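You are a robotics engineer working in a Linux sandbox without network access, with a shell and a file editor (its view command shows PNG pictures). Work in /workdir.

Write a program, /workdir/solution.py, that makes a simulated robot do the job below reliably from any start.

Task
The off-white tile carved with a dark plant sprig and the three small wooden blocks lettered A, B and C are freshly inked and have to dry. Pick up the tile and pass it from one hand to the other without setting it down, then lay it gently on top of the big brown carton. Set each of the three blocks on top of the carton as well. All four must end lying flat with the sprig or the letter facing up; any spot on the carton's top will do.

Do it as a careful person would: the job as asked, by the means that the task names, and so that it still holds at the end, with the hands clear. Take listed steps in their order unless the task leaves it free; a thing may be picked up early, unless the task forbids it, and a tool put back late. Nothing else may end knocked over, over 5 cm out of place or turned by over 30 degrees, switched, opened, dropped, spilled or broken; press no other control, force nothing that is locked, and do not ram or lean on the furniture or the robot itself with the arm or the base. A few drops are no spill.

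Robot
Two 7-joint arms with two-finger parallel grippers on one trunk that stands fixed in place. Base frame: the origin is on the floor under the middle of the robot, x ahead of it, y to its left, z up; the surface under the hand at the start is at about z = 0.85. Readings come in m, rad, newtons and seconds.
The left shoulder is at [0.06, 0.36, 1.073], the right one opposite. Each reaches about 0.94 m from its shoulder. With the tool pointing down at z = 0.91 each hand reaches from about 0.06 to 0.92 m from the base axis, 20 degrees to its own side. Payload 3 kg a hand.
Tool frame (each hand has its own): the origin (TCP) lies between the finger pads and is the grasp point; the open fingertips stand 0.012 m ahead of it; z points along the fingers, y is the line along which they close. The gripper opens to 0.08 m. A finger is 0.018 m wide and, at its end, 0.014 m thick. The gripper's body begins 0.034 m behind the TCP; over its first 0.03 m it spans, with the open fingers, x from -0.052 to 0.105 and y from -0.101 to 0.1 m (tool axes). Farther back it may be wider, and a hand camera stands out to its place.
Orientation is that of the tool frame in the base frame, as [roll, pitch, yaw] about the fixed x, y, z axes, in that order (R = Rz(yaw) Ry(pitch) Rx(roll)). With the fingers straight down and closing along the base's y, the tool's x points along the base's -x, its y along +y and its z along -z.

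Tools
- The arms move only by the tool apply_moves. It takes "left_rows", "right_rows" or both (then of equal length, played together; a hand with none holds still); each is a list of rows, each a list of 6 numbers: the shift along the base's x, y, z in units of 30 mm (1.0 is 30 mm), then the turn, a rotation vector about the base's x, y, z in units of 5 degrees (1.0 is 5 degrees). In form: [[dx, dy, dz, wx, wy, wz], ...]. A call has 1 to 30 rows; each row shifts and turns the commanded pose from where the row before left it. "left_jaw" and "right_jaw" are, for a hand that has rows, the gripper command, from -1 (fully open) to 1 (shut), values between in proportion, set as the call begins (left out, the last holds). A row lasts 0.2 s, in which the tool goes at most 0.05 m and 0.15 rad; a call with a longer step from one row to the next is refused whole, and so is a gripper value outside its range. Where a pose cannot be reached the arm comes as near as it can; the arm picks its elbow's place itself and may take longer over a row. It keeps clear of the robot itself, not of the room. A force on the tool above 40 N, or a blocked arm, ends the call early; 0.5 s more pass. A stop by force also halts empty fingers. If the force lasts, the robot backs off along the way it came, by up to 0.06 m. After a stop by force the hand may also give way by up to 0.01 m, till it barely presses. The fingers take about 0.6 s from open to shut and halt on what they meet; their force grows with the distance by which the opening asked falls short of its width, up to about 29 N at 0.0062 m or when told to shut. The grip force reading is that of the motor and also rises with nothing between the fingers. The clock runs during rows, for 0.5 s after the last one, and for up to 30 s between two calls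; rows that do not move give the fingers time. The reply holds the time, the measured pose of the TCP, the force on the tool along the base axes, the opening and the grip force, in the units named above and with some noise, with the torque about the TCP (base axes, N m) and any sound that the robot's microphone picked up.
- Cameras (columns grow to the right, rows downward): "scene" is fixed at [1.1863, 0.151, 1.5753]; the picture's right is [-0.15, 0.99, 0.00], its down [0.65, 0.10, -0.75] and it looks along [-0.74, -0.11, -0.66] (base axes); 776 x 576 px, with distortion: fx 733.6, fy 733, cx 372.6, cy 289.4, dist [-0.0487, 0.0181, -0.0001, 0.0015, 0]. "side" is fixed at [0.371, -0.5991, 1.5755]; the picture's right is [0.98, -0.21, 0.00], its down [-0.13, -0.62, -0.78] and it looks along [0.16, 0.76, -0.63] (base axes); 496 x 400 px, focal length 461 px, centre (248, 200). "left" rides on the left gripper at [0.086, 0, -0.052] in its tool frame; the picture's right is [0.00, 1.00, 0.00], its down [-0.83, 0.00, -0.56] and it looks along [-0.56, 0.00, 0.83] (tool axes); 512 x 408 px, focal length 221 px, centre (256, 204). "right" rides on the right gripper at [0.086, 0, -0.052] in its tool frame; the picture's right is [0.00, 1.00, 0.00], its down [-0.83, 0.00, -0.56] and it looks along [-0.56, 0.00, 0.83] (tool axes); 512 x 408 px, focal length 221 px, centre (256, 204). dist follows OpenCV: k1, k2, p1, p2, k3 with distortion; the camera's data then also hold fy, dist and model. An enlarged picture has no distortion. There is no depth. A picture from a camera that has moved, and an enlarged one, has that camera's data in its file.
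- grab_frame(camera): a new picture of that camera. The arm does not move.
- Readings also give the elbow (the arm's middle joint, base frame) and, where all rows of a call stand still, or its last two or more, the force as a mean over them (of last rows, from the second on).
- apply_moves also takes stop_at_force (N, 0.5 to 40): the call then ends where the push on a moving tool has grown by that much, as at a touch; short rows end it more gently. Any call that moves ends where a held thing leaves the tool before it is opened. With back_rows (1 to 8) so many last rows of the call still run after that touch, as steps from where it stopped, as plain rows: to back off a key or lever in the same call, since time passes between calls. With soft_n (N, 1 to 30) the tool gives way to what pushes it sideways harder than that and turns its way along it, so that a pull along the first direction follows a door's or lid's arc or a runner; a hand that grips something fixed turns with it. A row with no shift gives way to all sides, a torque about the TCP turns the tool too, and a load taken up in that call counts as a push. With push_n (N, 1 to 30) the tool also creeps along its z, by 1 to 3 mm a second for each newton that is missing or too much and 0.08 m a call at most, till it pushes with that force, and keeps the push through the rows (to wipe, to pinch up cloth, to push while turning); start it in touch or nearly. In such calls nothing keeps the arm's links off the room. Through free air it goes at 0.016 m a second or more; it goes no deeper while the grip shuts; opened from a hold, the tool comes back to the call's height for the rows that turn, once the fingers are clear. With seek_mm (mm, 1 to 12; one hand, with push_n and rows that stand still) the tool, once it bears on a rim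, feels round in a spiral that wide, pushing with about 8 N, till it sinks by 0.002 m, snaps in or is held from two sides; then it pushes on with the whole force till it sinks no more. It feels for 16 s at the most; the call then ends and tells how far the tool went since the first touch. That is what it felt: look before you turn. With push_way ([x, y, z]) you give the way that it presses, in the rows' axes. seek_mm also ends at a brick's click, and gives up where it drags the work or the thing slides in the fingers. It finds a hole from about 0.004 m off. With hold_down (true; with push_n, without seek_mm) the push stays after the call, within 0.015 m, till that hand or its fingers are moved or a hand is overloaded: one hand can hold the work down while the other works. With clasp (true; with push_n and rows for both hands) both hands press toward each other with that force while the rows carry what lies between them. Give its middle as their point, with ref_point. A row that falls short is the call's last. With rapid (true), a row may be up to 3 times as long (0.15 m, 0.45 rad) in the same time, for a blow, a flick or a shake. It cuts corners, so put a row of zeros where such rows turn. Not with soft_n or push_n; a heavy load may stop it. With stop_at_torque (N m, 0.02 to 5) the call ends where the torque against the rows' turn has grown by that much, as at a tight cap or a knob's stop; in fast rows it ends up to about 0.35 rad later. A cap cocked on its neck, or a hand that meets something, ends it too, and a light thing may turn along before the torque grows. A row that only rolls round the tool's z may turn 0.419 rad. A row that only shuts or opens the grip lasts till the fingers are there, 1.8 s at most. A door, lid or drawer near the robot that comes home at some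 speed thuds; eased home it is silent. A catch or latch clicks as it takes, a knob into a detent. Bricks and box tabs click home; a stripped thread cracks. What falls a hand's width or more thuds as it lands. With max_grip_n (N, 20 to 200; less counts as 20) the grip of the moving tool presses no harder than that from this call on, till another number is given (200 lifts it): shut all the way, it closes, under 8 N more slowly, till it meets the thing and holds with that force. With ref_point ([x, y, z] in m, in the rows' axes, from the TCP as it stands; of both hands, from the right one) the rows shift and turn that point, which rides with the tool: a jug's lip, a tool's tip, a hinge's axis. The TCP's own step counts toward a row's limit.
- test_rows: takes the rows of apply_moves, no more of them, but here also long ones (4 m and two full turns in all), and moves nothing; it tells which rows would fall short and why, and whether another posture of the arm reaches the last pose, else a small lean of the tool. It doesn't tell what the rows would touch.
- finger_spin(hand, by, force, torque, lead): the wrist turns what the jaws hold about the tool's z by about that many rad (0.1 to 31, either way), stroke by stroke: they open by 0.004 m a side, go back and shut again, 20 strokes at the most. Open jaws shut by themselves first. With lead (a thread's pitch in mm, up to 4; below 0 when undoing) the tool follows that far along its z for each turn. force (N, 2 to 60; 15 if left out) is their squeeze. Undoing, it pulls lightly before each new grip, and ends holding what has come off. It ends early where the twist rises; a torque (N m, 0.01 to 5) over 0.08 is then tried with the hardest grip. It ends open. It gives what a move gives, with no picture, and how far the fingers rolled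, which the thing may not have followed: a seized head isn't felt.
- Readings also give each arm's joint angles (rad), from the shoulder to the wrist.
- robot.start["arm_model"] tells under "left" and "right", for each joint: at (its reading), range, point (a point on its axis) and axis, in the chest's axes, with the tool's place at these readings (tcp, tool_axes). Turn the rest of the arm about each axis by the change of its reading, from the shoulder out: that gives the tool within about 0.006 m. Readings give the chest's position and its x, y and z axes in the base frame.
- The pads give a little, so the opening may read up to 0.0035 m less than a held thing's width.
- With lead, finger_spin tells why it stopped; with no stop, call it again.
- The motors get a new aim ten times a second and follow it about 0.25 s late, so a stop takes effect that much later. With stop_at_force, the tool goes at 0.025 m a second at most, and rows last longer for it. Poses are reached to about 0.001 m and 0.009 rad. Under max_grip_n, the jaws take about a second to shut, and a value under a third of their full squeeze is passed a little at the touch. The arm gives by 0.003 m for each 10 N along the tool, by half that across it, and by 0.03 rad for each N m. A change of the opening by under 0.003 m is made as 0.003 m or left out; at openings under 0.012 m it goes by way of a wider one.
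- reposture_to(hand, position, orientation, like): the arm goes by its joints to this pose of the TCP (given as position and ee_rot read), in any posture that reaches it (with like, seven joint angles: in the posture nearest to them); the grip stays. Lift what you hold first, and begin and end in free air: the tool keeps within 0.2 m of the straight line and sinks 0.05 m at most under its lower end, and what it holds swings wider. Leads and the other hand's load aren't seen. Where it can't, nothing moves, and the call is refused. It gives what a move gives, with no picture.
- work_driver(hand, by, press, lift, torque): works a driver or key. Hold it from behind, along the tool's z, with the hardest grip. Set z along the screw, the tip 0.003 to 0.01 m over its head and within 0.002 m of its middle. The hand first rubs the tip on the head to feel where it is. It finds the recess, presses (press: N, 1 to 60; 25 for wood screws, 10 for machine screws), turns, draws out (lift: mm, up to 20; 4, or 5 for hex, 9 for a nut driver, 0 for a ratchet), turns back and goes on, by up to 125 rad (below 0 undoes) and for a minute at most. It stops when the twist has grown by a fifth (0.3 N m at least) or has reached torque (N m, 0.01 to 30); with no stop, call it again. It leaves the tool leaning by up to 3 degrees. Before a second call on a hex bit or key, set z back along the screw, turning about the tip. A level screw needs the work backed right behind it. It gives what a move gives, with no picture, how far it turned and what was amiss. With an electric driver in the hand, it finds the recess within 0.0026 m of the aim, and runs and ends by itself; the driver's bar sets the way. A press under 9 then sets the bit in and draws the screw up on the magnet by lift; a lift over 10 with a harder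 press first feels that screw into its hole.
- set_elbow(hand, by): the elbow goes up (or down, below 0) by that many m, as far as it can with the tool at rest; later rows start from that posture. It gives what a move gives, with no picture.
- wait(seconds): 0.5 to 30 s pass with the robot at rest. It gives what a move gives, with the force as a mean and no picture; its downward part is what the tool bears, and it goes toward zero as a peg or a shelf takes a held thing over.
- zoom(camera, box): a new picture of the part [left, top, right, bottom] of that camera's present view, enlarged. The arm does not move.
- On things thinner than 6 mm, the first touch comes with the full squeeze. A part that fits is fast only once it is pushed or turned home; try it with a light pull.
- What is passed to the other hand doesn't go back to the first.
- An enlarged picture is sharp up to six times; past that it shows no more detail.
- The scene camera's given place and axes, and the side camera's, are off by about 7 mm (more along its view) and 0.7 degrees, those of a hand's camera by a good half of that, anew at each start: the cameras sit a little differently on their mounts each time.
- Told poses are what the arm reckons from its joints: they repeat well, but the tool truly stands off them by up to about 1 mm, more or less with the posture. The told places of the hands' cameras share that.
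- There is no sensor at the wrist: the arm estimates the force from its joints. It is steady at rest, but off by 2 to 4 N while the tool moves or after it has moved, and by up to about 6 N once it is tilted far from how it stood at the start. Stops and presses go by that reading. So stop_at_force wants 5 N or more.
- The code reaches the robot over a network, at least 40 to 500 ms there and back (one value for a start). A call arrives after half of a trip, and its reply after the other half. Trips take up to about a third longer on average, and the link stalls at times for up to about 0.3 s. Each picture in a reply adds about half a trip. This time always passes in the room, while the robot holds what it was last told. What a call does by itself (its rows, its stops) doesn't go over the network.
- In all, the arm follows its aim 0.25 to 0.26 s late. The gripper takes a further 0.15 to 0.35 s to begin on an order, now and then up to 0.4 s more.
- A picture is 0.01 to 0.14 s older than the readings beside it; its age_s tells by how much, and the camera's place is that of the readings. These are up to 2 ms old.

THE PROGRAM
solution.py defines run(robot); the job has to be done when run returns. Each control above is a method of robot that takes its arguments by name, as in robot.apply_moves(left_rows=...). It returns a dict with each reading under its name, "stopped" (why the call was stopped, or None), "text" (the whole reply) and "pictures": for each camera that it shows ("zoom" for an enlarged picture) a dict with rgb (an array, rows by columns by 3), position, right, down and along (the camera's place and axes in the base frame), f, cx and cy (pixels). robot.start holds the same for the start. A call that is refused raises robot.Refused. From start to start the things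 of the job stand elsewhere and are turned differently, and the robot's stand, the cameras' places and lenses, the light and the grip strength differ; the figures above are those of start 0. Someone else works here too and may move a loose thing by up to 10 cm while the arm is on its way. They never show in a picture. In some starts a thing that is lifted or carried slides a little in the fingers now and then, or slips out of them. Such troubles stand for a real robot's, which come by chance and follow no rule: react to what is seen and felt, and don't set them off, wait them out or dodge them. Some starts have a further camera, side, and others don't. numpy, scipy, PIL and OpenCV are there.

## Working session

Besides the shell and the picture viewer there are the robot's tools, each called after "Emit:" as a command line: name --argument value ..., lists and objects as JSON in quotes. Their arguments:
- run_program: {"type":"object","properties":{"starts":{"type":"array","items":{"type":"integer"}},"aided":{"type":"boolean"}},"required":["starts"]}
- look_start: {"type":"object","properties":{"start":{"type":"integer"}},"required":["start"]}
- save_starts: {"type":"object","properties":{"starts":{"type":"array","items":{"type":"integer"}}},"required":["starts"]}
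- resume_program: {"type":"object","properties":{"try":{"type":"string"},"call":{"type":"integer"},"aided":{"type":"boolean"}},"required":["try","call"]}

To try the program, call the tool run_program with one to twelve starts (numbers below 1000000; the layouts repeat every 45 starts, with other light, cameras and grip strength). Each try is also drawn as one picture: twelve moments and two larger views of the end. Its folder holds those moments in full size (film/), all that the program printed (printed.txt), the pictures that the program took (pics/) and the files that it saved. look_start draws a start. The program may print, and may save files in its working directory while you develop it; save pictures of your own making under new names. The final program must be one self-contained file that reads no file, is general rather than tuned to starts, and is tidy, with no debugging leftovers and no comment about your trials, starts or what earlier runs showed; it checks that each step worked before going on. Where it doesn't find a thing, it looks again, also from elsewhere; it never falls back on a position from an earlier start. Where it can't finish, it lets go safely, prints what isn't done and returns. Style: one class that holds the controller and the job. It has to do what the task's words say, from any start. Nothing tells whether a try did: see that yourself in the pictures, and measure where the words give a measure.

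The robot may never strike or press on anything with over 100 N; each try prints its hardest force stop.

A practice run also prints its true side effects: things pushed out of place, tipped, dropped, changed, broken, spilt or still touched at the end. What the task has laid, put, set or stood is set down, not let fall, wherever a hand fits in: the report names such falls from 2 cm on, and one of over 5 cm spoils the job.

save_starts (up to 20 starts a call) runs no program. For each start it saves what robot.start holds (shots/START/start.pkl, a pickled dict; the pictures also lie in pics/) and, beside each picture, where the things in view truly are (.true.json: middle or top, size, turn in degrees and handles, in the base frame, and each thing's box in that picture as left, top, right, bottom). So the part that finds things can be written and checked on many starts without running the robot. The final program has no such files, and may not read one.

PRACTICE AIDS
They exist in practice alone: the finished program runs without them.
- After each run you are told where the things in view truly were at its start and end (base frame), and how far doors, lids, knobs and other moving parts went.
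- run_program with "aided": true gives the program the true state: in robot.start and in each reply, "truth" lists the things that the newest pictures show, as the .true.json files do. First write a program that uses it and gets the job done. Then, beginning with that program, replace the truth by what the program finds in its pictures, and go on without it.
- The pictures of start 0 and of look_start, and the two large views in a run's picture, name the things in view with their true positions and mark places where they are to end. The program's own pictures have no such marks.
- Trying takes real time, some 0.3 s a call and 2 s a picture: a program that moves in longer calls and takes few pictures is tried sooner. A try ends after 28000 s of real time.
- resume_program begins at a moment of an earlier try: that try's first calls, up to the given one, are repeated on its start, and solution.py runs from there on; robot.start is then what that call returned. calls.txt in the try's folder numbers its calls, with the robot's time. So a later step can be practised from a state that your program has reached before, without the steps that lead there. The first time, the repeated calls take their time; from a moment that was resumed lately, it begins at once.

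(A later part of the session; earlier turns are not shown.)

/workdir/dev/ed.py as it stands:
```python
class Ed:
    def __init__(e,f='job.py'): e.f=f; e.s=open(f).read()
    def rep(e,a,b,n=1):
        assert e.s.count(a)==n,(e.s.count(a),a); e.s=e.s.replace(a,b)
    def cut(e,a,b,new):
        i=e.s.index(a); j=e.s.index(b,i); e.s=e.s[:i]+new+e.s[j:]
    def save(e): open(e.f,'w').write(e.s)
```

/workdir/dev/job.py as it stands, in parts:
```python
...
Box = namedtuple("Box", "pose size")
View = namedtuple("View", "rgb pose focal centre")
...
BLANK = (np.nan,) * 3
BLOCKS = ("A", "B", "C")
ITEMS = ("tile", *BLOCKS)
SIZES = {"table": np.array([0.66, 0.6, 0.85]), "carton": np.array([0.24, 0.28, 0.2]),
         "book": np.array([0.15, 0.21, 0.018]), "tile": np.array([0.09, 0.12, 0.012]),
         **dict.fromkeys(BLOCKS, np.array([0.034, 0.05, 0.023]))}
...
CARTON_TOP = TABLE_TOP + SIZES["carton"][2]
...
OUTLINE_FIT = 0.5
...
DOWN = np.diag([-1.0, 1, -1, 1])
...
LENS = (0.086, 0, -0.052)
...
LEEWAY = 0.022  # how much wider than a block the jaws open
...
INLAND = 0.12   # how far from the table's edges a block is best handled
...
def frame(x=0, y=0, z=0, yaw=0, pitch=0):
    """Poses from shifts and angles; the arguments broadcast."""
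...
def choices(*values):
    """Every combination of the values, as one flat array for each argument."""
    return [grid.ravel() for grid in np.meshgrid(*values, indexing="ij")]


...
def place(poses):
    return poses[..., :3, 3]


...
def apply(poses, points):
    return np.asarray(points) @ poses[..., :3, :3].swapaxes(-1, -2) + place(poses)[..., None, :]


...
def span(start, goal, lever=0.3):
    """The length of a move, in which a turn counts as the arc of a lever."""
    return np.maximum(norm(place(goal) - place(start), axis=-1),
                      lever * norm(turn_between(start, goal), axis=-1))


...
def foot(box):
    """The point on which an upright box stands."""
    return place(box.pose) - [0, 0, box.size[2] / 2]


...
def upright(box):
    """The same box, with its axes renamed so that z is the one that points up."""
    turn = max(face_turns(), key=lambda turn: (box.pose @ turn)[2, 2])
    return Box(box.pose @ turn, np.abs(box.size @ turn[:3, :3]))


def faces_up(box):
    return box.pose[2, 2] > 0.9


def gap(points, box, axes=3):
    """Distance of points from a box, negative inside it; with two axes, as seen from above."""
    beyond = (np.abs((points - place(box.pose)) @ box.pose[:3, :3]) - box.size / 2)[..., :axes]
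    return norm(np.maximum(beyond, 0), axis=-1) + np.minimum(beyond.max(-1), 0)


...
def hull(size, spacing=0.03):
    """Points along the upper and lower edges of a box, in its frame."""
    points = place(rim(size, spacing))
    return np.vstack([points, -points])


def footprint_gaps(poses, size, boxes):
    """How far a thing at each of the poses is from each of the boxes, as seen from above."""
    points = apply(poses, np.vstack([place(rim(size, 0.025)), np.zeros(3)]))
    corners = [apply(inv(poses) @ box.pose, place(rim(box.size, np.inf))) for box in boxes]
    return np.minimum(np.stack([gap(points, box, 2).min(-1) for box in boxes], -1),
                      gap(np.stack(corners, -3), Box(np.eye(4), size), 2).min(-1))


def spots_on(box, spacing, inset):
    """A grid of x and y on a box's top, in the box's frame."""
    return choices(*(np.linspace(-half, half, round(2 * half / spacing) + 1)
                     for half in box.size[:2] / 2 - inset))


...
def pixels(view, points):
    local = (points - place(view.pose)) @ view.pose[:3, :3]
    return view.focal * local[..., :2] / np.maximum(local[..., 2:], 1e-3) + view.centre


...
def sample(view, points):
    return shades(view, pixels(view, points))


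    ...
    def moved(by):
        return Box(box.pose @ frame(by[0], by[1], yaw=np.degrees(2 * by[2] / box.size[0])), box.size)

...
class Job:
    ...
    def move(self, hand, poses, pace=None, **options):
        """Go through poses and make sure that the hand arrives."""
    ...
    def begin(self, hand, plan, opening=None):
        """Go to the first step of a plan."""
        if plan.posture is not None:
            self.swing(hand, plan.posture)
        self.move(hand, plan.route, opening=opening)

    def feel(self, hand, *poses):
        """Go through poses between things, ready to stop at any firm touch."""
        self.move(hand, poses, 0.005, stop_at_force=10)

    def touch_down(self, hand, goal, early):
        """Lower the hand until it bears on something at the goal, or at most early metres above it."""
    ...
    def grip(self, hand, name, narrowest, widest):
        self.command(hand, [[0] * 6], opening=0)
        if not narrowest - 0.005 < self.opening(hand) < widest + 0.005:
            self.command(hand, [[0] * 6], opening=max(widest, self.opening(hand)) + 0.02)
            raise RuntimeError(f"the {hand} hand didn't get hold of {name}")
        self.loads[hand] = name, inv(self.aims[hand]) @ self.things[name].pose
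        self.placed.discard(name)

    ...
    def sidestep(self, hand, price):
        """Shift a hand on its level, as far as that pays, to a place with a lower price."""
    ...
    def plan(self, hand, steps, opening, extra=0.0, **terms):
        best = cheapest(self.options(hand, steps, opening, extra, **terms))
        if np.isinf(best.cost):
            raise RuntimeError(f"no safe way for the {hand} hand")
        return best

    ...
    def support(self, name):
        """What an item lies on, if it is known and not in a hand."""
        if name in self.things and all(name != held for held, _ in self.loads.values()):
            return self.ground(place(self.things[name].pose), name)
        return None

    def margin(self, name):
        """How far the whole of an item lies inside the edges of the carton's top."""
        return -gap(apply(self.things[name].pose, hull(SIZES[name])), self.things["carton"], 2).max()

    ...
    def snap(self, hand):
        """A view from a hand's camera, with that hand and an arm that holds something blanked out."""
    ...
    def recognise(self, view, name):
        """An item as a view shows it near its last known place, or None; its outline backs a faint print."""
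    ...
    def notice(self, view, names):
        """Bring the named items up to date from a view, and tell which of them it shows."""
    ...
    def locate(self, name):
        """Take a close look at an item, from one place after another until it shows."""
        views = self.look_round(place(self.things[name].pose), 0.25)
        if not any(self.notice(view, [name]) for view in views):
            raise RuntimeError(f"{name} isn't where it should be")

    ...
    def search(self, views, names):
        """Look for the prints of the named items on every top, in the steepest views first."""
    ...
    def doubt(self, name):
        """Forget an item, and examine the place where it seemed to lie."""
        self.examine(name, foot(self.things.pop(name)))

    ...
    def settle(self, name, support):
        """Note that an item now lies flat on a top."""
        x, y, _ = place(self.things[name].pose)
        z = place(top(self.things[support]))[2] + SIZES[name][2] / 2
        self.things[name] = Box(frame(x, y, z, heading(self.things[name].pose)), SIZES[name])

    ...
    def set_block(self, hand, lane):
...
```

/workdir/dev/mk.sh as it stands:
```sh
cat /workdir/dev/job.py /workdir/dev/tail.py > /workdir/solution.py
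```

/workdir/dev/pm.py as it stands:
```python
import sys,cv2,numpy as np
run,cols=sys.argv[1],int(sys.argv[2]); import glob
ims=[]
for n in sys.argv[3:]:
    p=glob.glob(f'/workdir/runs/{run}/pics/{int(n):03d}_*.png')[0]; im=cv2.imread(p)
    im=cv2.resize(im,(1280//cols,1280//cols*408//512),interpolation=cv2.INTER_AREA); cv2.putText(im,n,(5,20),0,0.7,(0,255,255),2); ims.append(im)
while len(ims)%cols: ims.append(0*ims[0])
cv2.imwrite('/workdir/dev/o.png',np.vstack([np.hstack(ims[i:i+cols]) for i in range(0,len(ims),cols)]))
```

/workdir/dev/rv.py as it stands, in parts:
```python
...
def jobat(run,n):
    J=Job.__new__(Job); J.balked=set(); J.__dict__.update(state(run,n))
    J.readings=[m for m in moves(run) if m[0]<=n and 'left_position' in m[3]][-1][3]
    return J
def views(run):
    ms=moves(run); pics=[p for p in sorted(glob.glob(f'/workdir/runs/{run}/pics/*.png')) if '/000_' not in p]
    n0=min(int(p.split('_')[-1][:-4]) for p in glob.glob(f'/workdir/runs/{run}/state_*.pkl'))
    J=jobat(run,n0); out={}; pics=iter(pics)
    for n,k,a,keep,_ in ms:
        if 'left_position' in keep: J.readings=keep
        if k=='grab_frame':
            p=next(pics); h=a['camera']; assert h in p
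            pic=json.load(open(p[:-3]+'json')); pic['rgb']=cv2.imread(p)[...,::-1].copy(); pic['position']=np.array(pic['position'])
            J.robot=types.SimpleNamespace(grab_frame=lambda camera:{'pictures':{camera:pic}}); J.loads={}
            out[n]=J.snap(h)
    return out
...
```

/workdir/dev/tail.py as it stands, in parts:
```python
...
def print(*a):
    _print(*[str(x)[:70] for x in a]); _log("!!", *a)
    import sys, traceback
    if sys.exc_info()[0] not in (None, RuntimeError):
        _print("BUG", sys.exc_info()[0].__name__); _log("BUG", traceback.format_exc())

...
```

View /workdir/dev/o.png

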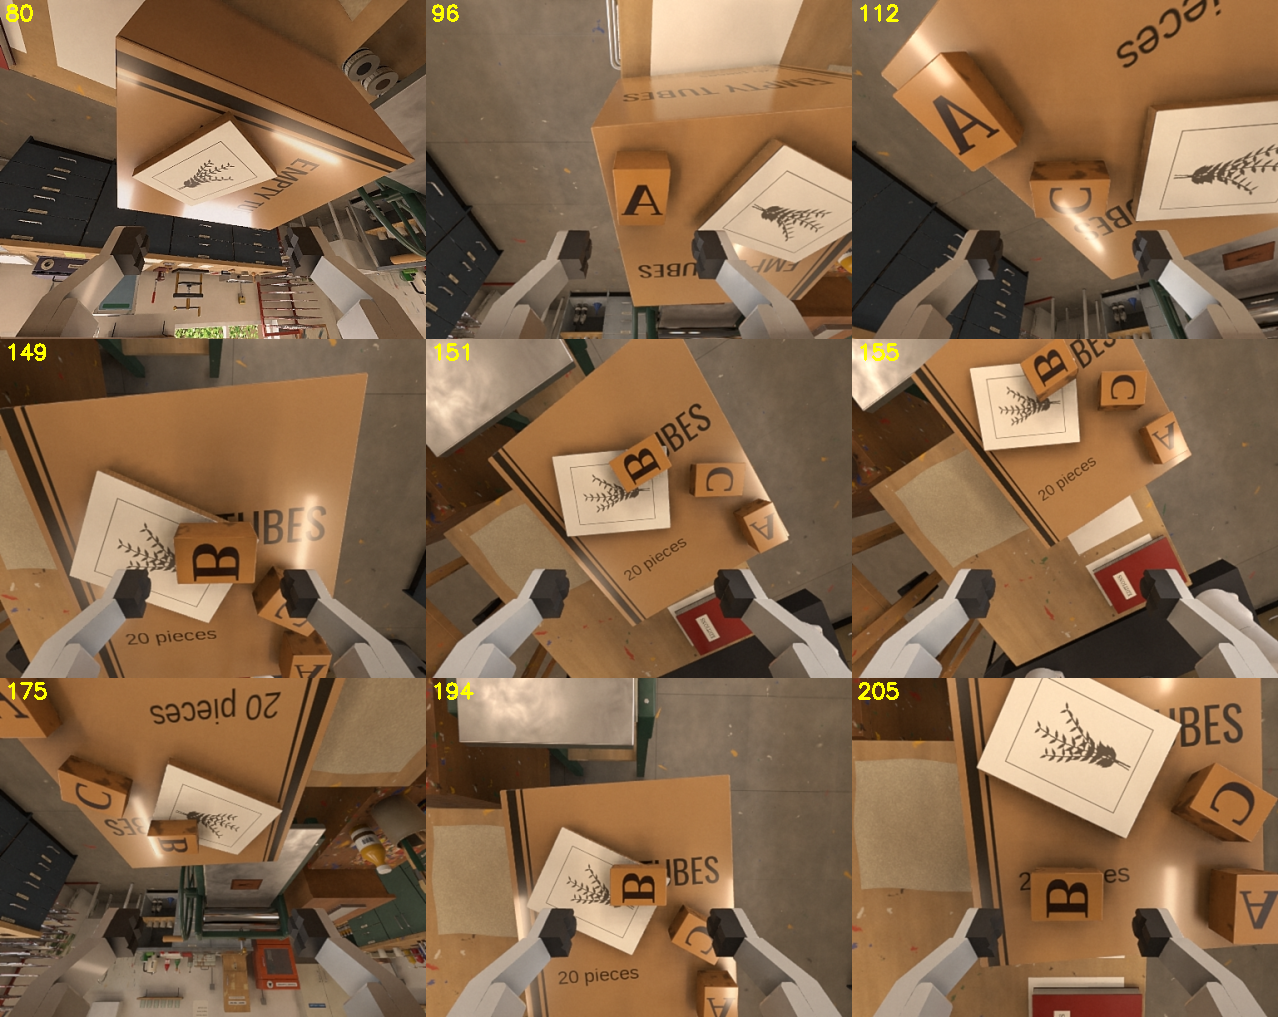

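```bash
cd /workdir; python dev/pm.py 038_start270233 3 134 145 149 157 159 161 163 187 189; awk '$2>228 && $2<258' runs/038_start270233/calls.txt | tr '\n' ';'; cat dev/slips.py | head -50
```

```text
105 228.4 s apply_moves;106 228.6 s grab_frame;107 235.2 s apply_moves;108 235.4 s grab_frame;109 236.9 s apply_moves;110 239.1 s apply_moves;111 240.8 s apply_moves;112 242.6 s apply_moves;113 244.5 s apply_moves;114 247.6 s apply_moves;115 249.7 s wait;116 253.6 s apply_moves;117 255.3 s apply_moves;118 255.5 s grab_frame;119 257.3 s apply_moves;120 257.4 s grab_frame;import glob,re,sys
for d in sorted(glob.glob('/workdir/runs/0*_start*')):
    if d.split('/')[-1][:3]<sys.argv[1]: continue
    try: L=open(d+'/debug.txt').read().split('\n')
    except: continue
    for i,l in enumerate(L):
        if 'SLIP' in l:
            p=[float(x) for x in re.search(r'\[(.*?)\]',l).group(1).split()]
            name=re.search(r'Trouble: (\w+)',' '.join(L[i:i+3])); name=name.group(1) if name else '?'
            nxt=[m for m in L[i:] if m.strip().startswith('carton') and ';' in m][:1]
            m=re.search(name+r' \(([^)]*)\)',nxt[0]) if nxt else None
            q=[float(x) for x in m.group(1).split(',')] if m else None
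            seg=L[i:L.index(nxt[0],i)] if nxt else []
            print(d.split('/')[-1][:3]+'_'+d.split('start')[-1],name,f'z={p[2]:.2f}',f'went {((q[0]-p[0])**2+(q[1]-p[1])**2)**.5:.2f} z={q[2]:.3f}' if q else 'lost?','tipped' if any(name+" doesn't lie" in s for s in seg) else '',end=' | ')
```

View /workdir/dev/o.png

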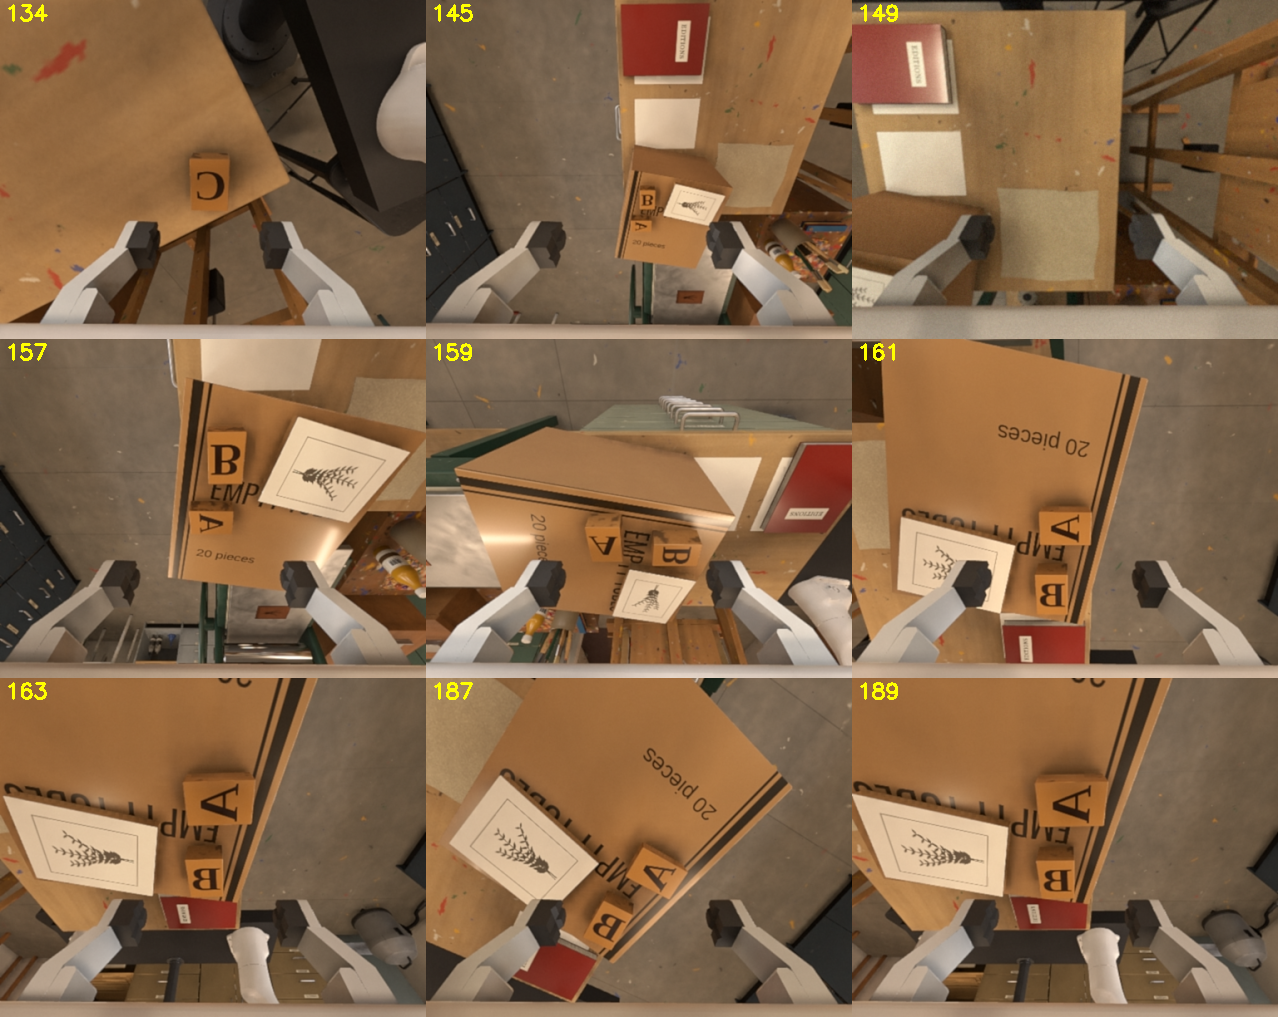

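```bash
cd /workdir/dev; cat > slips2.py <<'E'
import glob,re,sys,numpy as np
rows=[]
for d in sorted(glob.glob('/workdir/runs/0*_start*')):
    try: L=open(d+'/debug.txt').read().split('\n')
    except: continue
    for i,l in enumerate(L):
        if 'SLIP' in l:
            p=[float(x) for x in re.search(r'\[(.*?)\]',l).group(1).split()]
            name=re.search(r'Trouble: (\w+)',' '.join(L[i:i+3])); name=name.group(1) if name else '?'
            nxt=[m for m in L[i:] if m.strip().startswith('carton') and ';' in m][:1]
            m=re.search(name+r' \(([^)]*)\)',nxt[0]) if nxt else None
            q=[float(x) for x in m.group(1).split(',')] if m else None
            seg=L[i:L.index(nxt[0],i)] if nxt else []
            rows.append((p[2],d.split('/')[-1][:3]+'_'+d.split('start')[-1],name,p,q,any(name+" doesn't lie" in s for s in seg)))
for z,r,n,p,q,t in sorted(rows,key=lambda r:r[0]):
    print(f"{z:.2f} ({p[0]:.2f},{p[1]:.2f})",(f"{np.hypot(q[0]-p[0],q[1]-p[1]):.2f}"+('c' if q[2]>1 else '') if q else 'LOST')+'t'*t+(' tile' if n=='tile' else ''),end=' | ')
print(len(rows))
E
python slips2.py
```

```text
0.90 (0.36,0.02) 0.02t | 0.92 (0.49,0.05) 0.02 | 0.92 (0.53,-0.01) 0.06t | 0.92 (0.52,0.02) 0.07t | 0.92 (0.44,0.02) 0.11t | 0.93 (0.36,0.02) 0.05t | 0.93 (0.57,0.17) 0.04 | 0.94 (0.54,0.02) 0.00 | 0.94 (0.59,0.12) 0.10t | 0.94 (0.60,0.33) 0.00 | 0.94 (0.59,0.25) 0.00 | 0.94 (0.57,0.08) 0.01 | 0.94 (0.60,0.05) 0.04 | 0.94 (0.48,0.06) 0.00 | 0.94 (0.48,0.13) 0.09 | 0.94 (0.48,0.18) 0.00t | 0.94 (0.68,0.33) 0.01 | 0.94 (0.36,0.25) 0.01 | 0.95 (0.71,0.15) LOST | 0.95 (0.59,-0.03) 0.01 | 0.95 (0.39,0.16) 0.00 | 0.95 (0.70,0.32) LOST | 0.95 (0.60,0.12) 0.02 | 0.95 (0.71,0.20) 0.00t | 0.95 (0.41,0.02) 0.01 | 0.95 (0.41,0.17) 0.08t | 0.95 (0.44,0.02) 0.00 | 0.95 (0.44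,0.02) 0.02 | 0.95 (0.58,0.01) 0.01t | 0.95 (0.61,0.10) 0.00 | 0.95 (0.39,0.16) 0.01 | 0.95 (0.42,0.17) 0.06t | 0.95 (0.51,0.13) 0.02t | 0.95 (0.62,0.01) 0.03 | 0.95 (0.57,0.22) 0.03 | 0.95 (0.60,0.17) 0.00 | 0.95 (0.71,0.15) 0.02 | 0.95 (0.37,0.29) 0.04 | 0.95 (0.67,0.04) 0.02 | 0.95 (0.49,0.03) 0.00 | 0.95 (0.52,0.08) 0.04t | 0.95 (0.42,0.03) 0.01 | 0.95 (0.39,0.16) 0.00 | 0.95 (0.63,0.08) 0.03t | 0.95 (0.40,0.16) 0.00 | 0.95 (0.47,0.25) 0.02 | 0.95 (0.58,0.14) 0.02 | 0.95 (0.61,0.06) 0.00 | 0.95 (0.61,0.06) 0.00 | 0.95 (0.47,0.17) 0.09 | 0.95 (0.53,0.26) 0.03 | 0.95 (0.42,0.03) 0.01 | 0.95 (0.41,0.03) 0.00 | 0.95 (0.54,0.02) 0.00 | 0.95 (0.57,0.05) 0.02 | 0.95 (0.75,-0.02) 0.01 | 0.95 (0.40,0.24) 0.06 | 0.95 (0.67,0.10) 0.01 | 0.95 (0.54,0.02) 0.01 | 0.95 (0.67,-0.01) 0.01 | 0.95 (0.48,0.24) 0.06t | 0.95 (0.55,0.02) 0.06t | 0.95 (0.56,0.04) 0.00 | 0.95 (0.61,0.06) 0.00 | 0.95 (0.44,0.03) 0.04t | 0.95 (0.53,0.08) 0.00t | 0.95 (0.67,-0.04) 0.12t | 0.95 (0.46,0.14) 0.00 | 0.96 (0.44,0.02) 0.07t | 0.98 (0.48,0.09) 0.04 | 1.00 (0.56,0.14) 0.03 | 1.01 (0.52,0.11) 0.01 | 1.01 (0.56,0.04) 0.05 | 1.02 (0.58,0.19) 0.10t | 1.02 (0.48,0.06) 0.12t | 1.03 (0.41,0.16) 0.00 | 1.03 (0.44,0.02) 0.01t | 1.03 (0.62,0.01) 0.12t | 1.03 (0.54,0.02) 0.03 | 1.04 (0.54,0.16) 0.05t | 1.05 (0.57,0.03) 0.03t | 1.07 (0.51,0.09) 0.02t | 1.08 (0.55,0.03) 0.00 | 1.09 (0.78,-0.21) 0.00c | 1.09 (0.66,0.24) 0.14t | 1.09 (0.50,0.04) 0.00 | 1.09 (0.41,0.16) 0.02 | 1.10 (0.62,0.06) 0.02 | 1.11 (0.44,-0.02) 0.02 | 1.11 (0.82,-0.14) 0.06c | 1.11 (0.70,-0.32) 0.07c | 1.11 (0.79,-0.11) 0.02c | 1.11 (0.44,0.02) 0.09 | 1.12 (0.58,0.02) LOST | 1.12 (0.58,0.10) 0.03 | 1.12 (0.62,-0.06) 0.03t | 1.12 (0.52,0.07) 0.02 | 1.12 (0.67,-0.08) 0.01 | 1.12 (0.59,0.04) 0.29 | 1.12 (0.61,0.08) 0.02 | 1.12 (0.66,0.14) 0.02 | 1.12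 (0.65,-0.03) 0.06t | 1.12 (0.58,-0.06) 0.03 | 1.12 (0.67,-0.06) 0.02t | 1.12 (0.61,-0.00) 0.25c | 1.12 (0.63,-0.01) 0.02 | 1.13 (0.48,-0.03) 0.01 | 1.13 (0.54,0.02) 0.04 | 1.13 (0.54,0.03) 0.00 | 1.13 (0.75,-0.04) 0.02 | 1.13 (0.51,-0.01) 0.03 | 1.13 (0.66,0.11) 0.08 | 1.13 (0.50,0.11) 0.05t | 1.13 (0.49,0.17) LOST | 1.13 (0.59,0.05) 0.06t | 1.13 (0.40,0.14) 0.04 | 1.13 (0.57,0.03) 0.02 | 1.13 (0.58,0.09) 0.01 | 1.13 (0.51,0.15) 0.00 | 1.13 (0.37,0.01) LOST | 120
```

```bash
cd /workdir/dev; for f in ../runs/0[23]*_start*/printed.txt; do n=$(grep -c "get hold of [ABC]\|was stopped" $f); [ $n -ge 2 ] && echo "$(echo $f | cut -d/ -f3) $n $(tail -1 $f | cut -c1-40)"; done
cat > /tmp/vis.py <<'E'
from job import *
import job
rng=np.random.default_rng(0)
ax=np.array([[0,1,0],[-.83,0,-.56],[-.56,0,.83]]).T
for hover in (0.045,0.06,0.08):
    tool=frame(z=0.0175+hover)@DOWN; cam=frame(*LENS); cam[:3,:3]=ax; 
    view=View(np.ones((408,512,3),np.float32),tool@cam,221,np.array([256,204]))
    op=0.05
    profile = ((-0.002, 0.013), (0.016, 0.013), (-0.002, -0.01), (0.005, -0.045), (0.03, -0.045))
    finger = np.array([(x, op/2 + y, z) for x in (-0.011, 0.011) for y, z in profile])
    palm = [(x, y, -0.033) for x in (-0.05, 0.02) for y in (-0.1, 0.1)]
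    cargo=apply(frame(z=0.006),hull(SIZES['A']+0.004))
    for part in (finger, finger * [1, -1, 1], palm, cargo):
        cv2.fillConvexPoly(view.rgb, cv2.convexHull(np.rint(pixels(view, apply(tool, part))).astype(np.int32)), BLANK)
    poses=frame(rng.uniform(-.1,.1,3000),rng.uniform(-.1,.1,3000),0.006,rng.uniform(0,360,3000))
    poses=poses[footprint_gaps(poses,SIZES['tile'],[Box(frame(z=0.0115),SIZES['A'])])[:,0]<0]
    x,y=spots_on(Box(np.eye(4),SIZES['tile']),0.01,0.004)
    fr=np.isfinite(sample(view,apply(poses,np.c_[x,y,0*x+0.006]))[...,0]).mean(1)
    print(hover,len(poses),(fr>0.7).mean(),(fr>0.45).mean(),(fr>0.3).mean())
E
PYTHONPATH=.:$PYTHONPATH python /tmp/vis.py; sed -n 830,845p job.py
```

```text
027_start227 2 All four lie on the carton.
035_start282 2 All four lie on the carton.
038_start270233 14 Not on the carton as asked: C
0.045 1763 0.5382870107770845 0.735677821894498 0.8321043675553035
0.06 1794 0.6282051282051282 0.8032329988851727 0.8762541806020067
0.08 1859 0.7380311995696611 0.8908015061861215 0.9618074233458849
        doesn't mind the things named in touch. To plan ahead, give the arm's joints, its load or the
        other arm's joints (rival) as they will be.
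        """
        model, postures = self.models[hand], postures.copy()
        names, cargo, clearances = self.surroundings(hand, **terms)
        joints = (self.joints(hand) if joints is None else joints)[None]
        paths = np.concatenate([chain(model, postures)[0][:, None], paths], 1)
        limit = np.minimum(0.012, clearances(joints, opening[:1])[0] - 0.001)
        minded = np.ones(limit.shape, bool)
        least_slack = min(0.08 if "rival" in terms else 0.04, slack_of(model, joints)[0] - 0.02)
        cost = np.zeros(len(paths))
        for leg in range(paths.shape[1] - 1):
            alive = np.flatnonzero(np.isfinite(cost))
            if not len(alive):
                break
            if leg == legs:
```

```bash
cd /workdir/dev; cat > t60.py <<'E'
from rv import *
import sys,time
from multiprocessing import Pool
def one(d):
    run=d.split('/')[-1]; out=[]
    vs=views(run); ns=sorted(int(p.split('_')[-1][:-4]) for p in glob.glob(d+'/state_*.pkl'))
    for n in ns:
        if n in vs:
            J=jobat(run,n); v=vs[n]
            for name in ITEMS:
                if J.support(name) and norm(place(v.pose)-place(J.things[name].pose))<0.45 and place(v.pose)[2]-place(J.things[name].pose)[2]<0.14:
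                    t=time.process_time(); b=J.recognise(v,name); t=time.process_time()-t
                    out.append((run,n,name,None if b is None else span(b.pose,J.things[name].pose,0.06),t))
    return out
with Pool(4) as p: R=sum(p.map(one,sorted(glob.glob('/workdir/runs/03[3-6]_start*'))),[])
d=np.array([r[3] for r in R if r[3] is not None]); print(len(R),len(d),np.percentile(d,[50,90,99]),np.mean([r[4] for r in R]))
for r in R:
    if r[3] and r[3]>0.007: print(r)
E
time python t60.py
```

```text
569 361 [0.    0.003 0.008] 0.06225796093321615
('033_start266', 25, 'B', np.float64(0.007880802406564167), 0.12077016800000007)
('034_start295', 83, 'tile', np.float64(0.05386390705621777), 0.19098429800000005)
('035_start271', 26, 'A', np.float64(0.011381762515158829), 0.04567889000000047)
('035_start271', 26, 'B', np.float64(0.007559908025362155), 0.026150455999999878)
('035_start271', 89, 'tile', np.float64(0.008281273305291938), 0.02288013699999958)
('035_start271', 101, 'tile', np.float64(0.008066882374564738), 0.04195589900000041)
('035_start285', 80, 'tile', np.float64(0.007480920015681627), 0.1293405209999996)
real	0m31.293s
user	0m54.914s
sys	0m3.539s
```

```bash
cd /workdir/dev; cat > /tmp/e.py <<'E'
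from ed import Ed
e=Ed()
e.rep('''INLAND = 0.12   # how far from the table's edges a block is best handled
''','''INLAND = 0.12   # how far from the table's edges a block is best set down
MIDLAND = 0.22  # and how far from them it is best raised to the carton's height
''')
e.rep('''        self.placed = set()  #''','''        self.futile = []     # spots where a hand reached for a block in vain
        self.placed = set()  #''')
e.rep('''    def sidestep(self, hand, price):
        """Shift a hand on its level, as far as that pays, to a place with a lower price."""
        goals = frame(*choices(*[np.linspace(-0.12, 0.12, 9)] * 2)) @ self.aims[hand]
''','''    def sidestep(self, hand, reach, price):
        """Shift a hand on its level, as far as that pays, to a place with a lower price."""
        goals = frame(*choices(*[np.arange(-reach, reach + 0.01, 0.03)] * 2)) @ self.aims[hand]
''')
e.rep('''self.sidestep("right", lambda spots: 30 * spots[:, 1])''','''self.sidestep("right", 0.12, lambda spots: 30 * spots[:, 1])''')
e.rep('''        """A view from a hand's camera, with that hand and an arm that holds something blanked out."""''',
'''        """A view from a hand's camera; that hand, its load and an arm with a load are blanked out."""''')
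e.rep('''        for part in (finger, finger * [1, -1, 1], palm):
''','''        parts = [finger, finger * [1, -1, 1], palm]
        if hand in self.loads:
            name, hold = self.loads[hand]
            parts.append(apply(hold, hull(SIZES[name] + 0.004)))
        for part in parts:
''')
e.rep('''        if fit > OUTLINE_FIT and not taken:
''','''        sham = sum(norm(tried - foot(shape)) < 0.025 for tried in self.futile) > 2
        if fit > OUTLINE_FIT and not taken and not sham:
''')
e.rep('''        self.move(hand, [frame(z=0.035) @ steps[1]], 0.02)
        self.feel(hand, steps[1])
        self.grip(hand, name, np.abs(hold[1, :3]) @ SIZES[name], opening - LEEWAY)
        self.loads[hand] = name, hold
        self.move(hand, steps[2:])
        self.sidestep(hand, lambda spots: 20 * np.maximum(INLAND + gap(spots, self.things["table"], 2), 0))
        self.set_block(hand, lane)
''','''        self.futile.append(foot(upright(self.things[name])))
        self.move(hand, [frame(z=0.035) @ steps[1]], 0.02)
        self.feel(hand, steps[1])
        self.grip(hand, name, np.abs(hold[1, :3]) @ SIZES[name], opening - LEEWAY)
        self.futile.pop()
        self.loads[hand] = name, hold
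        self.move(hand, steps[2:])
        if lane is None and place(steps[2])[2] < CARTON_TOP:
            table = self.things["table"]
            self.sidestep(hand, 0.21, lambda spots: 20 * np.maximum(MIDLAND + gap(spots, table, 2), 0))
        self.set_block(hand, lane)
''')
e.rep('''    def set_block(self, hand, lane):
        name, hold = self.loads[hand]
        opening = self.opening(hand) + LEEWAY
''','''    def set_block(self, hand, lane):
        """Set the held block down; the place is chosen anew if a last look shows that things have moved."""
        name, hold = self.loads[hand]
        opening, support = self.opening(hand) + LEEWAY, "carton" if lane is None else "table"
''')
e.rep('''        self.begin(hand, plan)
        self.touch_down(hand, plan.steps[1], 0.019)
''','''        self.begin(hand, plan)
        near = {other: self.things[other].pose for other in ITEMS if self.support(other) == support}
        self.notice(self.snap(hand), near)
        if any(span(pose, self.things[other].pose, 0.06) > 0.012 for other, pose in near.items()):
            return self.set_block(hand, lane)
        self.touch_down(hand, plan.steps[1], 0.019)
''')
e.rep('''        self.settle(name, "carton" if lane is None else "table")
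''','''        self.settle(name, support)
''')
e.rep('''        return self.support(name) != "carton" or self.margin(name) < 0
''','''        """Whether an item lies anywhere but wholly on the carton's top; a block may lean on the tile."""
        if self.support(name) != "carton" or self.margin(name) < 0:
            return True
        return (name in BLOCKS and self.support("tile") == "carton"
                and footprint_gaps(self.things[name].pose, SIZES[name], [self.things["tile"]]) < -0.004)
''')
e.rep('''            if name not in seen:
                self.locate(name)
''','''            if not faces_up(self.things[name]):
                self.doubt(name)  # its print may only have been covered
            elif name not in seen:
                self.locate(name)
''')
e.save()
E
PYTHONPATH=.:$PYTHONPATH python /tmp/e.py; awk 'length>110' job.py; python - <<'E'
from job import *
print(repr(footprint_gaps(frame(0.05,0,0),SIZES['A'],[Box(frame(),SIZES['tile'])])), np.arange(-0.12,0.13,0.03), len(np.arange(-0.21,0.22,0.03)))
E
grep -n "snap\|def notice\|def recognise" mock.py | head
```

```text
array([-0.012]) [-0.12 -0.09 -0.06 -0.03  0.    0.03  0.06  0.09  0.12] 15
71:    def snap(s,h): s.robot.t+=0.5; return View(None,s.tool(h)@frame(*LENS),0,0)
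72:    def notice(s,v,names): return list(names)
75:    def recognise(s,v,n): return s.things[n]
```

```bash
cd /workdir/dev; cat > /tmp/e.py <<'E'
from ed import Ed
e=Ed()
e.rep('''[self.things["tile"]]) < -0.004)''','''[self.things["tile"]])[0] < -0.004)''')
e.save()
E
PYTHONPATH=.:$PYTHONPATH python /tmp/e.py; awk 'length>110' job.py; cp m_all.txt m_old.txt; nproc; time timeout 570 python mock.py all > m_all.txt 2>&1; wc -l m_all.txt; grep -c "Trouble\|Not on" m_all.txt; tail -5 m_all.txt | cut -c1-220
```

```text
2
45 m_all.txt
0
40 cpu 21 sim 188 calls 75 slack 0.26 P P213/26 r:tile(-4) l:tile(180) lay(-90,30) L in18 r:A >c r:C >c ~r4 r:B >c ~rR2 | All four lie on the carton.
41 cpu 21 sim 195 calls 76 slack 0.26 P P171/26 r:tile(-11) l:tile(165) lay(-103,30) L in18 r:C >c l:A >c ~lR4 r:B >c | All four lie on the carton.
42 cpu 20 sim 199 calls 83 slack 0.08 P P92/20 r:tile(6) l:tile(-130) lay(-89,30) L in18 ~lR4 r:B >c l:C >c ~lR4 r:A >c ~rR2 | All four lie on the carton.
43 cpu 19 sim 190 calls 76 slack 0.05 P P178/15 r:tile(-1) l:tile(-110) lay(-88,30) ~rR2 L in18 ~lR4 r:C >c r:A >c r:B >c | All four lie on the carton.
44 cpu 20 sim 187 calls 70 slack 0.05 P P168/26 r:tile(-1) l:tile(180) lay(-84,39) L in16 r:C >c r:B >c r:A >c | All four lie on the carton.
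real	9m13.262s
user	18m4.583s
sys	0m3.420s
```

```bash
cd /workdir/dev; for f in m_old.txt m_all.txt; do python - $f <<'E'
import sys,re,numpy as np
L=open(sys.argv[1]).read().strip().split('\n')
print(len(L),'sim',np.mean([float(l.split()[4]) for l in L]).round(),'to table',sum(l.count('>t') for l in L),'to carton',sum(l.count('>c') for l in L),'swings',sum(l.count('~') for l in L),'min slack',min(float(l.split()[8]) for l in L))
E
done; sed -n 1,200p mock.py | grep -n "def \|~" | cut -c1-170
```

```text
45 sim 196.0 to table 7 to carton 135 swings 99 min slack 0.07
45 sim 199.0 to table 6 to carton 135 swings 90 min slack 0.03
11:def WHY(hand,legs,leg,fine,slack,hit,names,q,model):
23:    def __init__(s,d): s.start=d; s.r={k:v for k,v in d.items() if k!='pictures'}; s.t=0; s.slack=9; s.calls=0
24:    def apply_moves(s,**k):
43:    def reposture_to(s,hand,position,orientation,like):
49:def truth(s):
63:    def survey(s):
71:    def snap(s,h): s.robot.t+=0.5; return View(None,s.tool(h)@frame(*LENS),0,0)
72:    def notice(s,v,names): return list(names)
73:    def gauge(s,t): pass
74:    def trace(s,v,old): return old
75:    def recognise(s,v,n): return s.things[n]
76:    def swing(s,h,p): n=s.robot.calls; super().swing(h,p); s.log.append('~'+h[0]+('R' if p is s.resting[h] else '')+('!' if h in s.loads else '')+str(s.robot.calls-n))
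77:    def release(s,h,o):
79:    def examine(s,n,spot):
82:    def check_carton(s,*v,**k): pass
83:    def touch_down(s,h,goal,early): s.move(h,[goal],0.01)
84:    def grip(s,h,n,w,w2): s.robot.inside[h]=w; super().grip(h,n,w,w2); s.log.append(f'{h[0]}:{n}'+(f'({heading(s.aims[h]@inv(LEVEL)):.0f})' if n=='tile' else ''))
85:    def push_tile_in(s):
88:    def approach(s,h,n,*a):
91:    def lay_down(s,h,p): super().lay_down(h,p); s.log.append(f'lay({heading(s.aims[h]@inv(LEVEL)):.0f},{-s.margin("tile")*1000:.0f})')
92:    def push_tile(s):
97:    def set_block(s,h,lane):
101:def one(s,verbose=False):
```

```bash
cd /workdir/dev; grep -c '!' m_old.txt m_all.txt; grep '!' m_all.txt | cut -c1-200; awk '$9<0.06' m_all.txt | cut -c1-170; cp job.py job_v12.py; sh mk.sh
```

```text
m_old.txt:15
m_all.txt:16
0 cpu 38 sim 216 calls 88 slack 0.07 P P62/71 P P72/15 r:tile(11) l:tile(-110) lay(-86,41) L in16 l:C >c l:B >c l:A ~l!4 >c ~lR4 | All four lie on the carton.
9 cpu 30 sim 191 calls 78 slack 0.06 P P33/26 r:tile(7) l:tile(-145) lay(-85,30) L in18 r:A >c r:B >c l:C ~l!3 >c ~lR4 | All four lie on the carton.
10 cpu 28 sim 196 calls 80 slack 0.09 P P74/26 r:tile(5) l:tile(170) lay(-71,30) L in9 r:B >c l:C ~l!3 >c ~lR4 r:A >c | All four lie on the carton.
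11 cpu 28 sim 190 calls 77 slack 0.06 P P116/26 r:tile(4) l:tile(-150) lay(-72,30) L in18 l:C ~l!3 >c ~lR4 r:B >c r:A >c | All four lie on the carton.
14 cpu 24 sim 200 calls 82 slack 0.04 P P71/26 r:tile(5) l:tile(175) lay(-75,30) L in9 r:B >c ~rR2 l:C ~l!4 >c ~lR4 r:A >c | All four lie on the carton.
16 cpu 20 sim 197 calls 78 slack 0.06 P P99/26 r:tile(4) l:tile(-130) lay(-84,43) L in10 r:B >c r:C >c r:A ~r!4 >c ~rR2 | All four lie on the carton.
17 cpu 19 sim 196 calls 85 slack 0.31 P P30/15 r:tile(-22) l:tile(-130) lay(-64,51) L in16 l:B ~l!3 >c ~lR4 r:C >c ~r4 r:A >c ~rR4 | All four lie on the carton.
21 cpu 19 sim 216 calls 87 slack 0.37 P P128/40 P P120/15 r:tile(-39) l:tile(-105) lay(-68,32) L in18 r:B >c l:C ~l!4 >c ~lR4 r:A >c | All four lie on the carton.
23 cpu 26 sim 208 calls 90 slack 0.04 P P133/26 r:tile(6) l:tile(-180) lay(-108,30) ~rR2 L in18 l:C ~l!3 >c ~lR4 r:A >c l:B ~l!4 >c ~lR4 | All four lie on the carton.
24 cpu 19 sim 215 calls 89 slack 0.05 P P268/15 r:tile(13) l:tile(-105) lay(-95,30) L in9 l:C >c ~lR4 r:A >c ~rR2 l:B ~l!4 >c ~lR4 | All four lie on the carton.
26 cpu 27 sim 194 calls 82 slack 0.26 P P177/15 r:tile(8) l:tile(-120) lay(-86,30) L in18 ~lR4 r:C >c r:B >c l:A ~l!3 >c ~lR4 | All four lie on the carton.
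32 cpu 29 sim 195 calls 79 slack 0.05 P P135/26 r:tile(0) l:tile(-175) lay(-87,30) L in18 l:A ~l!3 >c ~lR4 r:C >c r:B >c ~rR2 | All four lie on the carton.
36 cpu 16 sim 201 calls 82 slack 0.26 P P213/15 r:tile(-21) l:tile(-115) lay(-85,39) L in16 r:A >c r:B >c ~rR2 l:C ~l!3 >c ~lR4 | All four lie on the carton.
37 cpu 19 sim 184 calls 75 slack 0.08 P P133/26 r:tile(3) l:tile(-135) lay(-86,30) L in18 l:C >c l:A ~l!5 >c l:B >c | All four lie on the carton.
38 cpu 22 sim 197 calls 88 slack 0.28 P P30/15 ~r4 r:tile(23) l:tile(-125) lay(-89,30) ~rR2 L in18 l:C >c ~lR4 r:A >c l:B ~l!3 >c ~lR4 | All four lie on the carton.
39 cpu 23 sim 196 calls 80 slack 0.26 P P103/26 r:tile(-9) l:tile(-165) lay(-95,30) L in18 r:A >c l:C ~l!4 >c ~lR4 r:B >c | All four lie on the carton.
4 cpu 26 sim 188 calls 74 slack 0.05 P P62/26 r:tile(-1) l:tile(-145) lay(-87,30) L in18 ~lR4 r:C >c r:A >c r:B >c | All four lie on the carton.
6 cpu 25 sim 186 calls 75 slack 0.05 P P41/15 r:tile(5) l:tile(-105) lay(-89,39) ~rR2 L in16 l:B >c l:C >c l:A >c | All four lie on the carton.
7 cpu 27 sim 225 calls 88 slack 0.05 P P99/26 r:tile(1) l:tile(-175) lay(-85,39) L in16 r:A >c r:C >c l:B >t ~lR2 r:B >c ~rR2 | All four lie on the carton.
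14 cpu 24 sim 200 calls 82 slack 0.04 P P71/26 r:tile(5) l:tile(175) lay(-75,30) L in9 r:B >c ~rR2 l:C ~l!4 >c ~lR4 r:A >c | All four lie on the carton.
15 cpu 22 sim 185 calls 72 slack 0.04 P P135/15 r:tile(0) l:tile(-105) lay(-90,39) L in16 r:A >c r:B >c r:C >c ~rR2 | All four lie on the carton.
18 cpu 23 sim 189 calls 76 slack 0.04 P P37/26 r:tile(10) l:tile(-160) lay(-83,30) L in18 ~lR4 r:B >c r:A >c r:C >c ~rR2 | All four lie on the carton.
19 cpu 24 sim 192 calls 73 slack 0.05 P P212/26 r:tile(4) l:tile(-170) lay(-92,43) ~rR2 L in8 r:B >c r:A >c r:C >c | All four lie on the carton.
20 cpu 26 sim 223 calls 90 slack 0.04 P P136/15 r:tile(5) l:tile(-95) lay(-80,37) L in19 ~lR2 r:B >c l:A >c l:C >t ~lR2 r:C >c ~rR2 | All four lie on the carton.
23 cpu 26 sim 208 calls 90 slack 0.04 P P133/26 r:tile(6) l:tile(-180) lay(-108,30) ~rR2 L in18 l:C ~l!3 >c ~lR4 r:A >c l:B ~l!4 >c ~lR4 | All four lie on the carton.
24 cpu 19 sim 215 calls 89 slack 0.05 P P268/15 r:tile(13) l:tile(-105) lay(-95,30) L in9 l:C >c ~lR4 r:A >c ~rR2 l:B ~l!4 >c ~lR4 | All four lie on the carton.
25 cpu 18 sim 195 calls 76 slack 0.03 P P239/15 r:tile(3) l:tile(-100) lay(-89,37) L in10 ~lR4 r:B >c r:C >c r:A >c | All four lie on the carton.
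31 cpu 34 sim 218 calls 89 slack 0.05 P r:A >t P P186/15 r:tile(8) l:tile(-100) lay(-102,30) L in18 ~lR4 r:B >c r:C >c r:A >c ~rR4 | All four lie on the carton.
32 cpu 29 sim 195 calls 79 slack 0.05 P P135/26 r:tile(0) l:tile(-175) lay(-87,30) L in18 l:A ~l!3 >c ~lR4 r:C >c r:B >c ~rR2 | All four lie on the carton.
33 cpu 23 sim 184 calls 70 slack 0.04 P P53/26 r:tile(4) l:tile(175) lay(-97,43) L in17 r:B >c r:A >c r:C >c | All four lie on the carton.
43 cpu 19 sim 190 calls 76 slack 0.05 P P178/15 r:tile(-1) l:tile(-110) lay(-88,30) ~rR2 L in18 ~lR4 r:C >c r:A >c r:B >c | All four lie on the carton.
44 cpu 20 sim 187 calls 70 slack 0.05 P P168/26 r:tile(-1) l:tile(180) lay(-84,39) L in16 r:C >c r:B >c r:A >c | All four lie on the carton.
```

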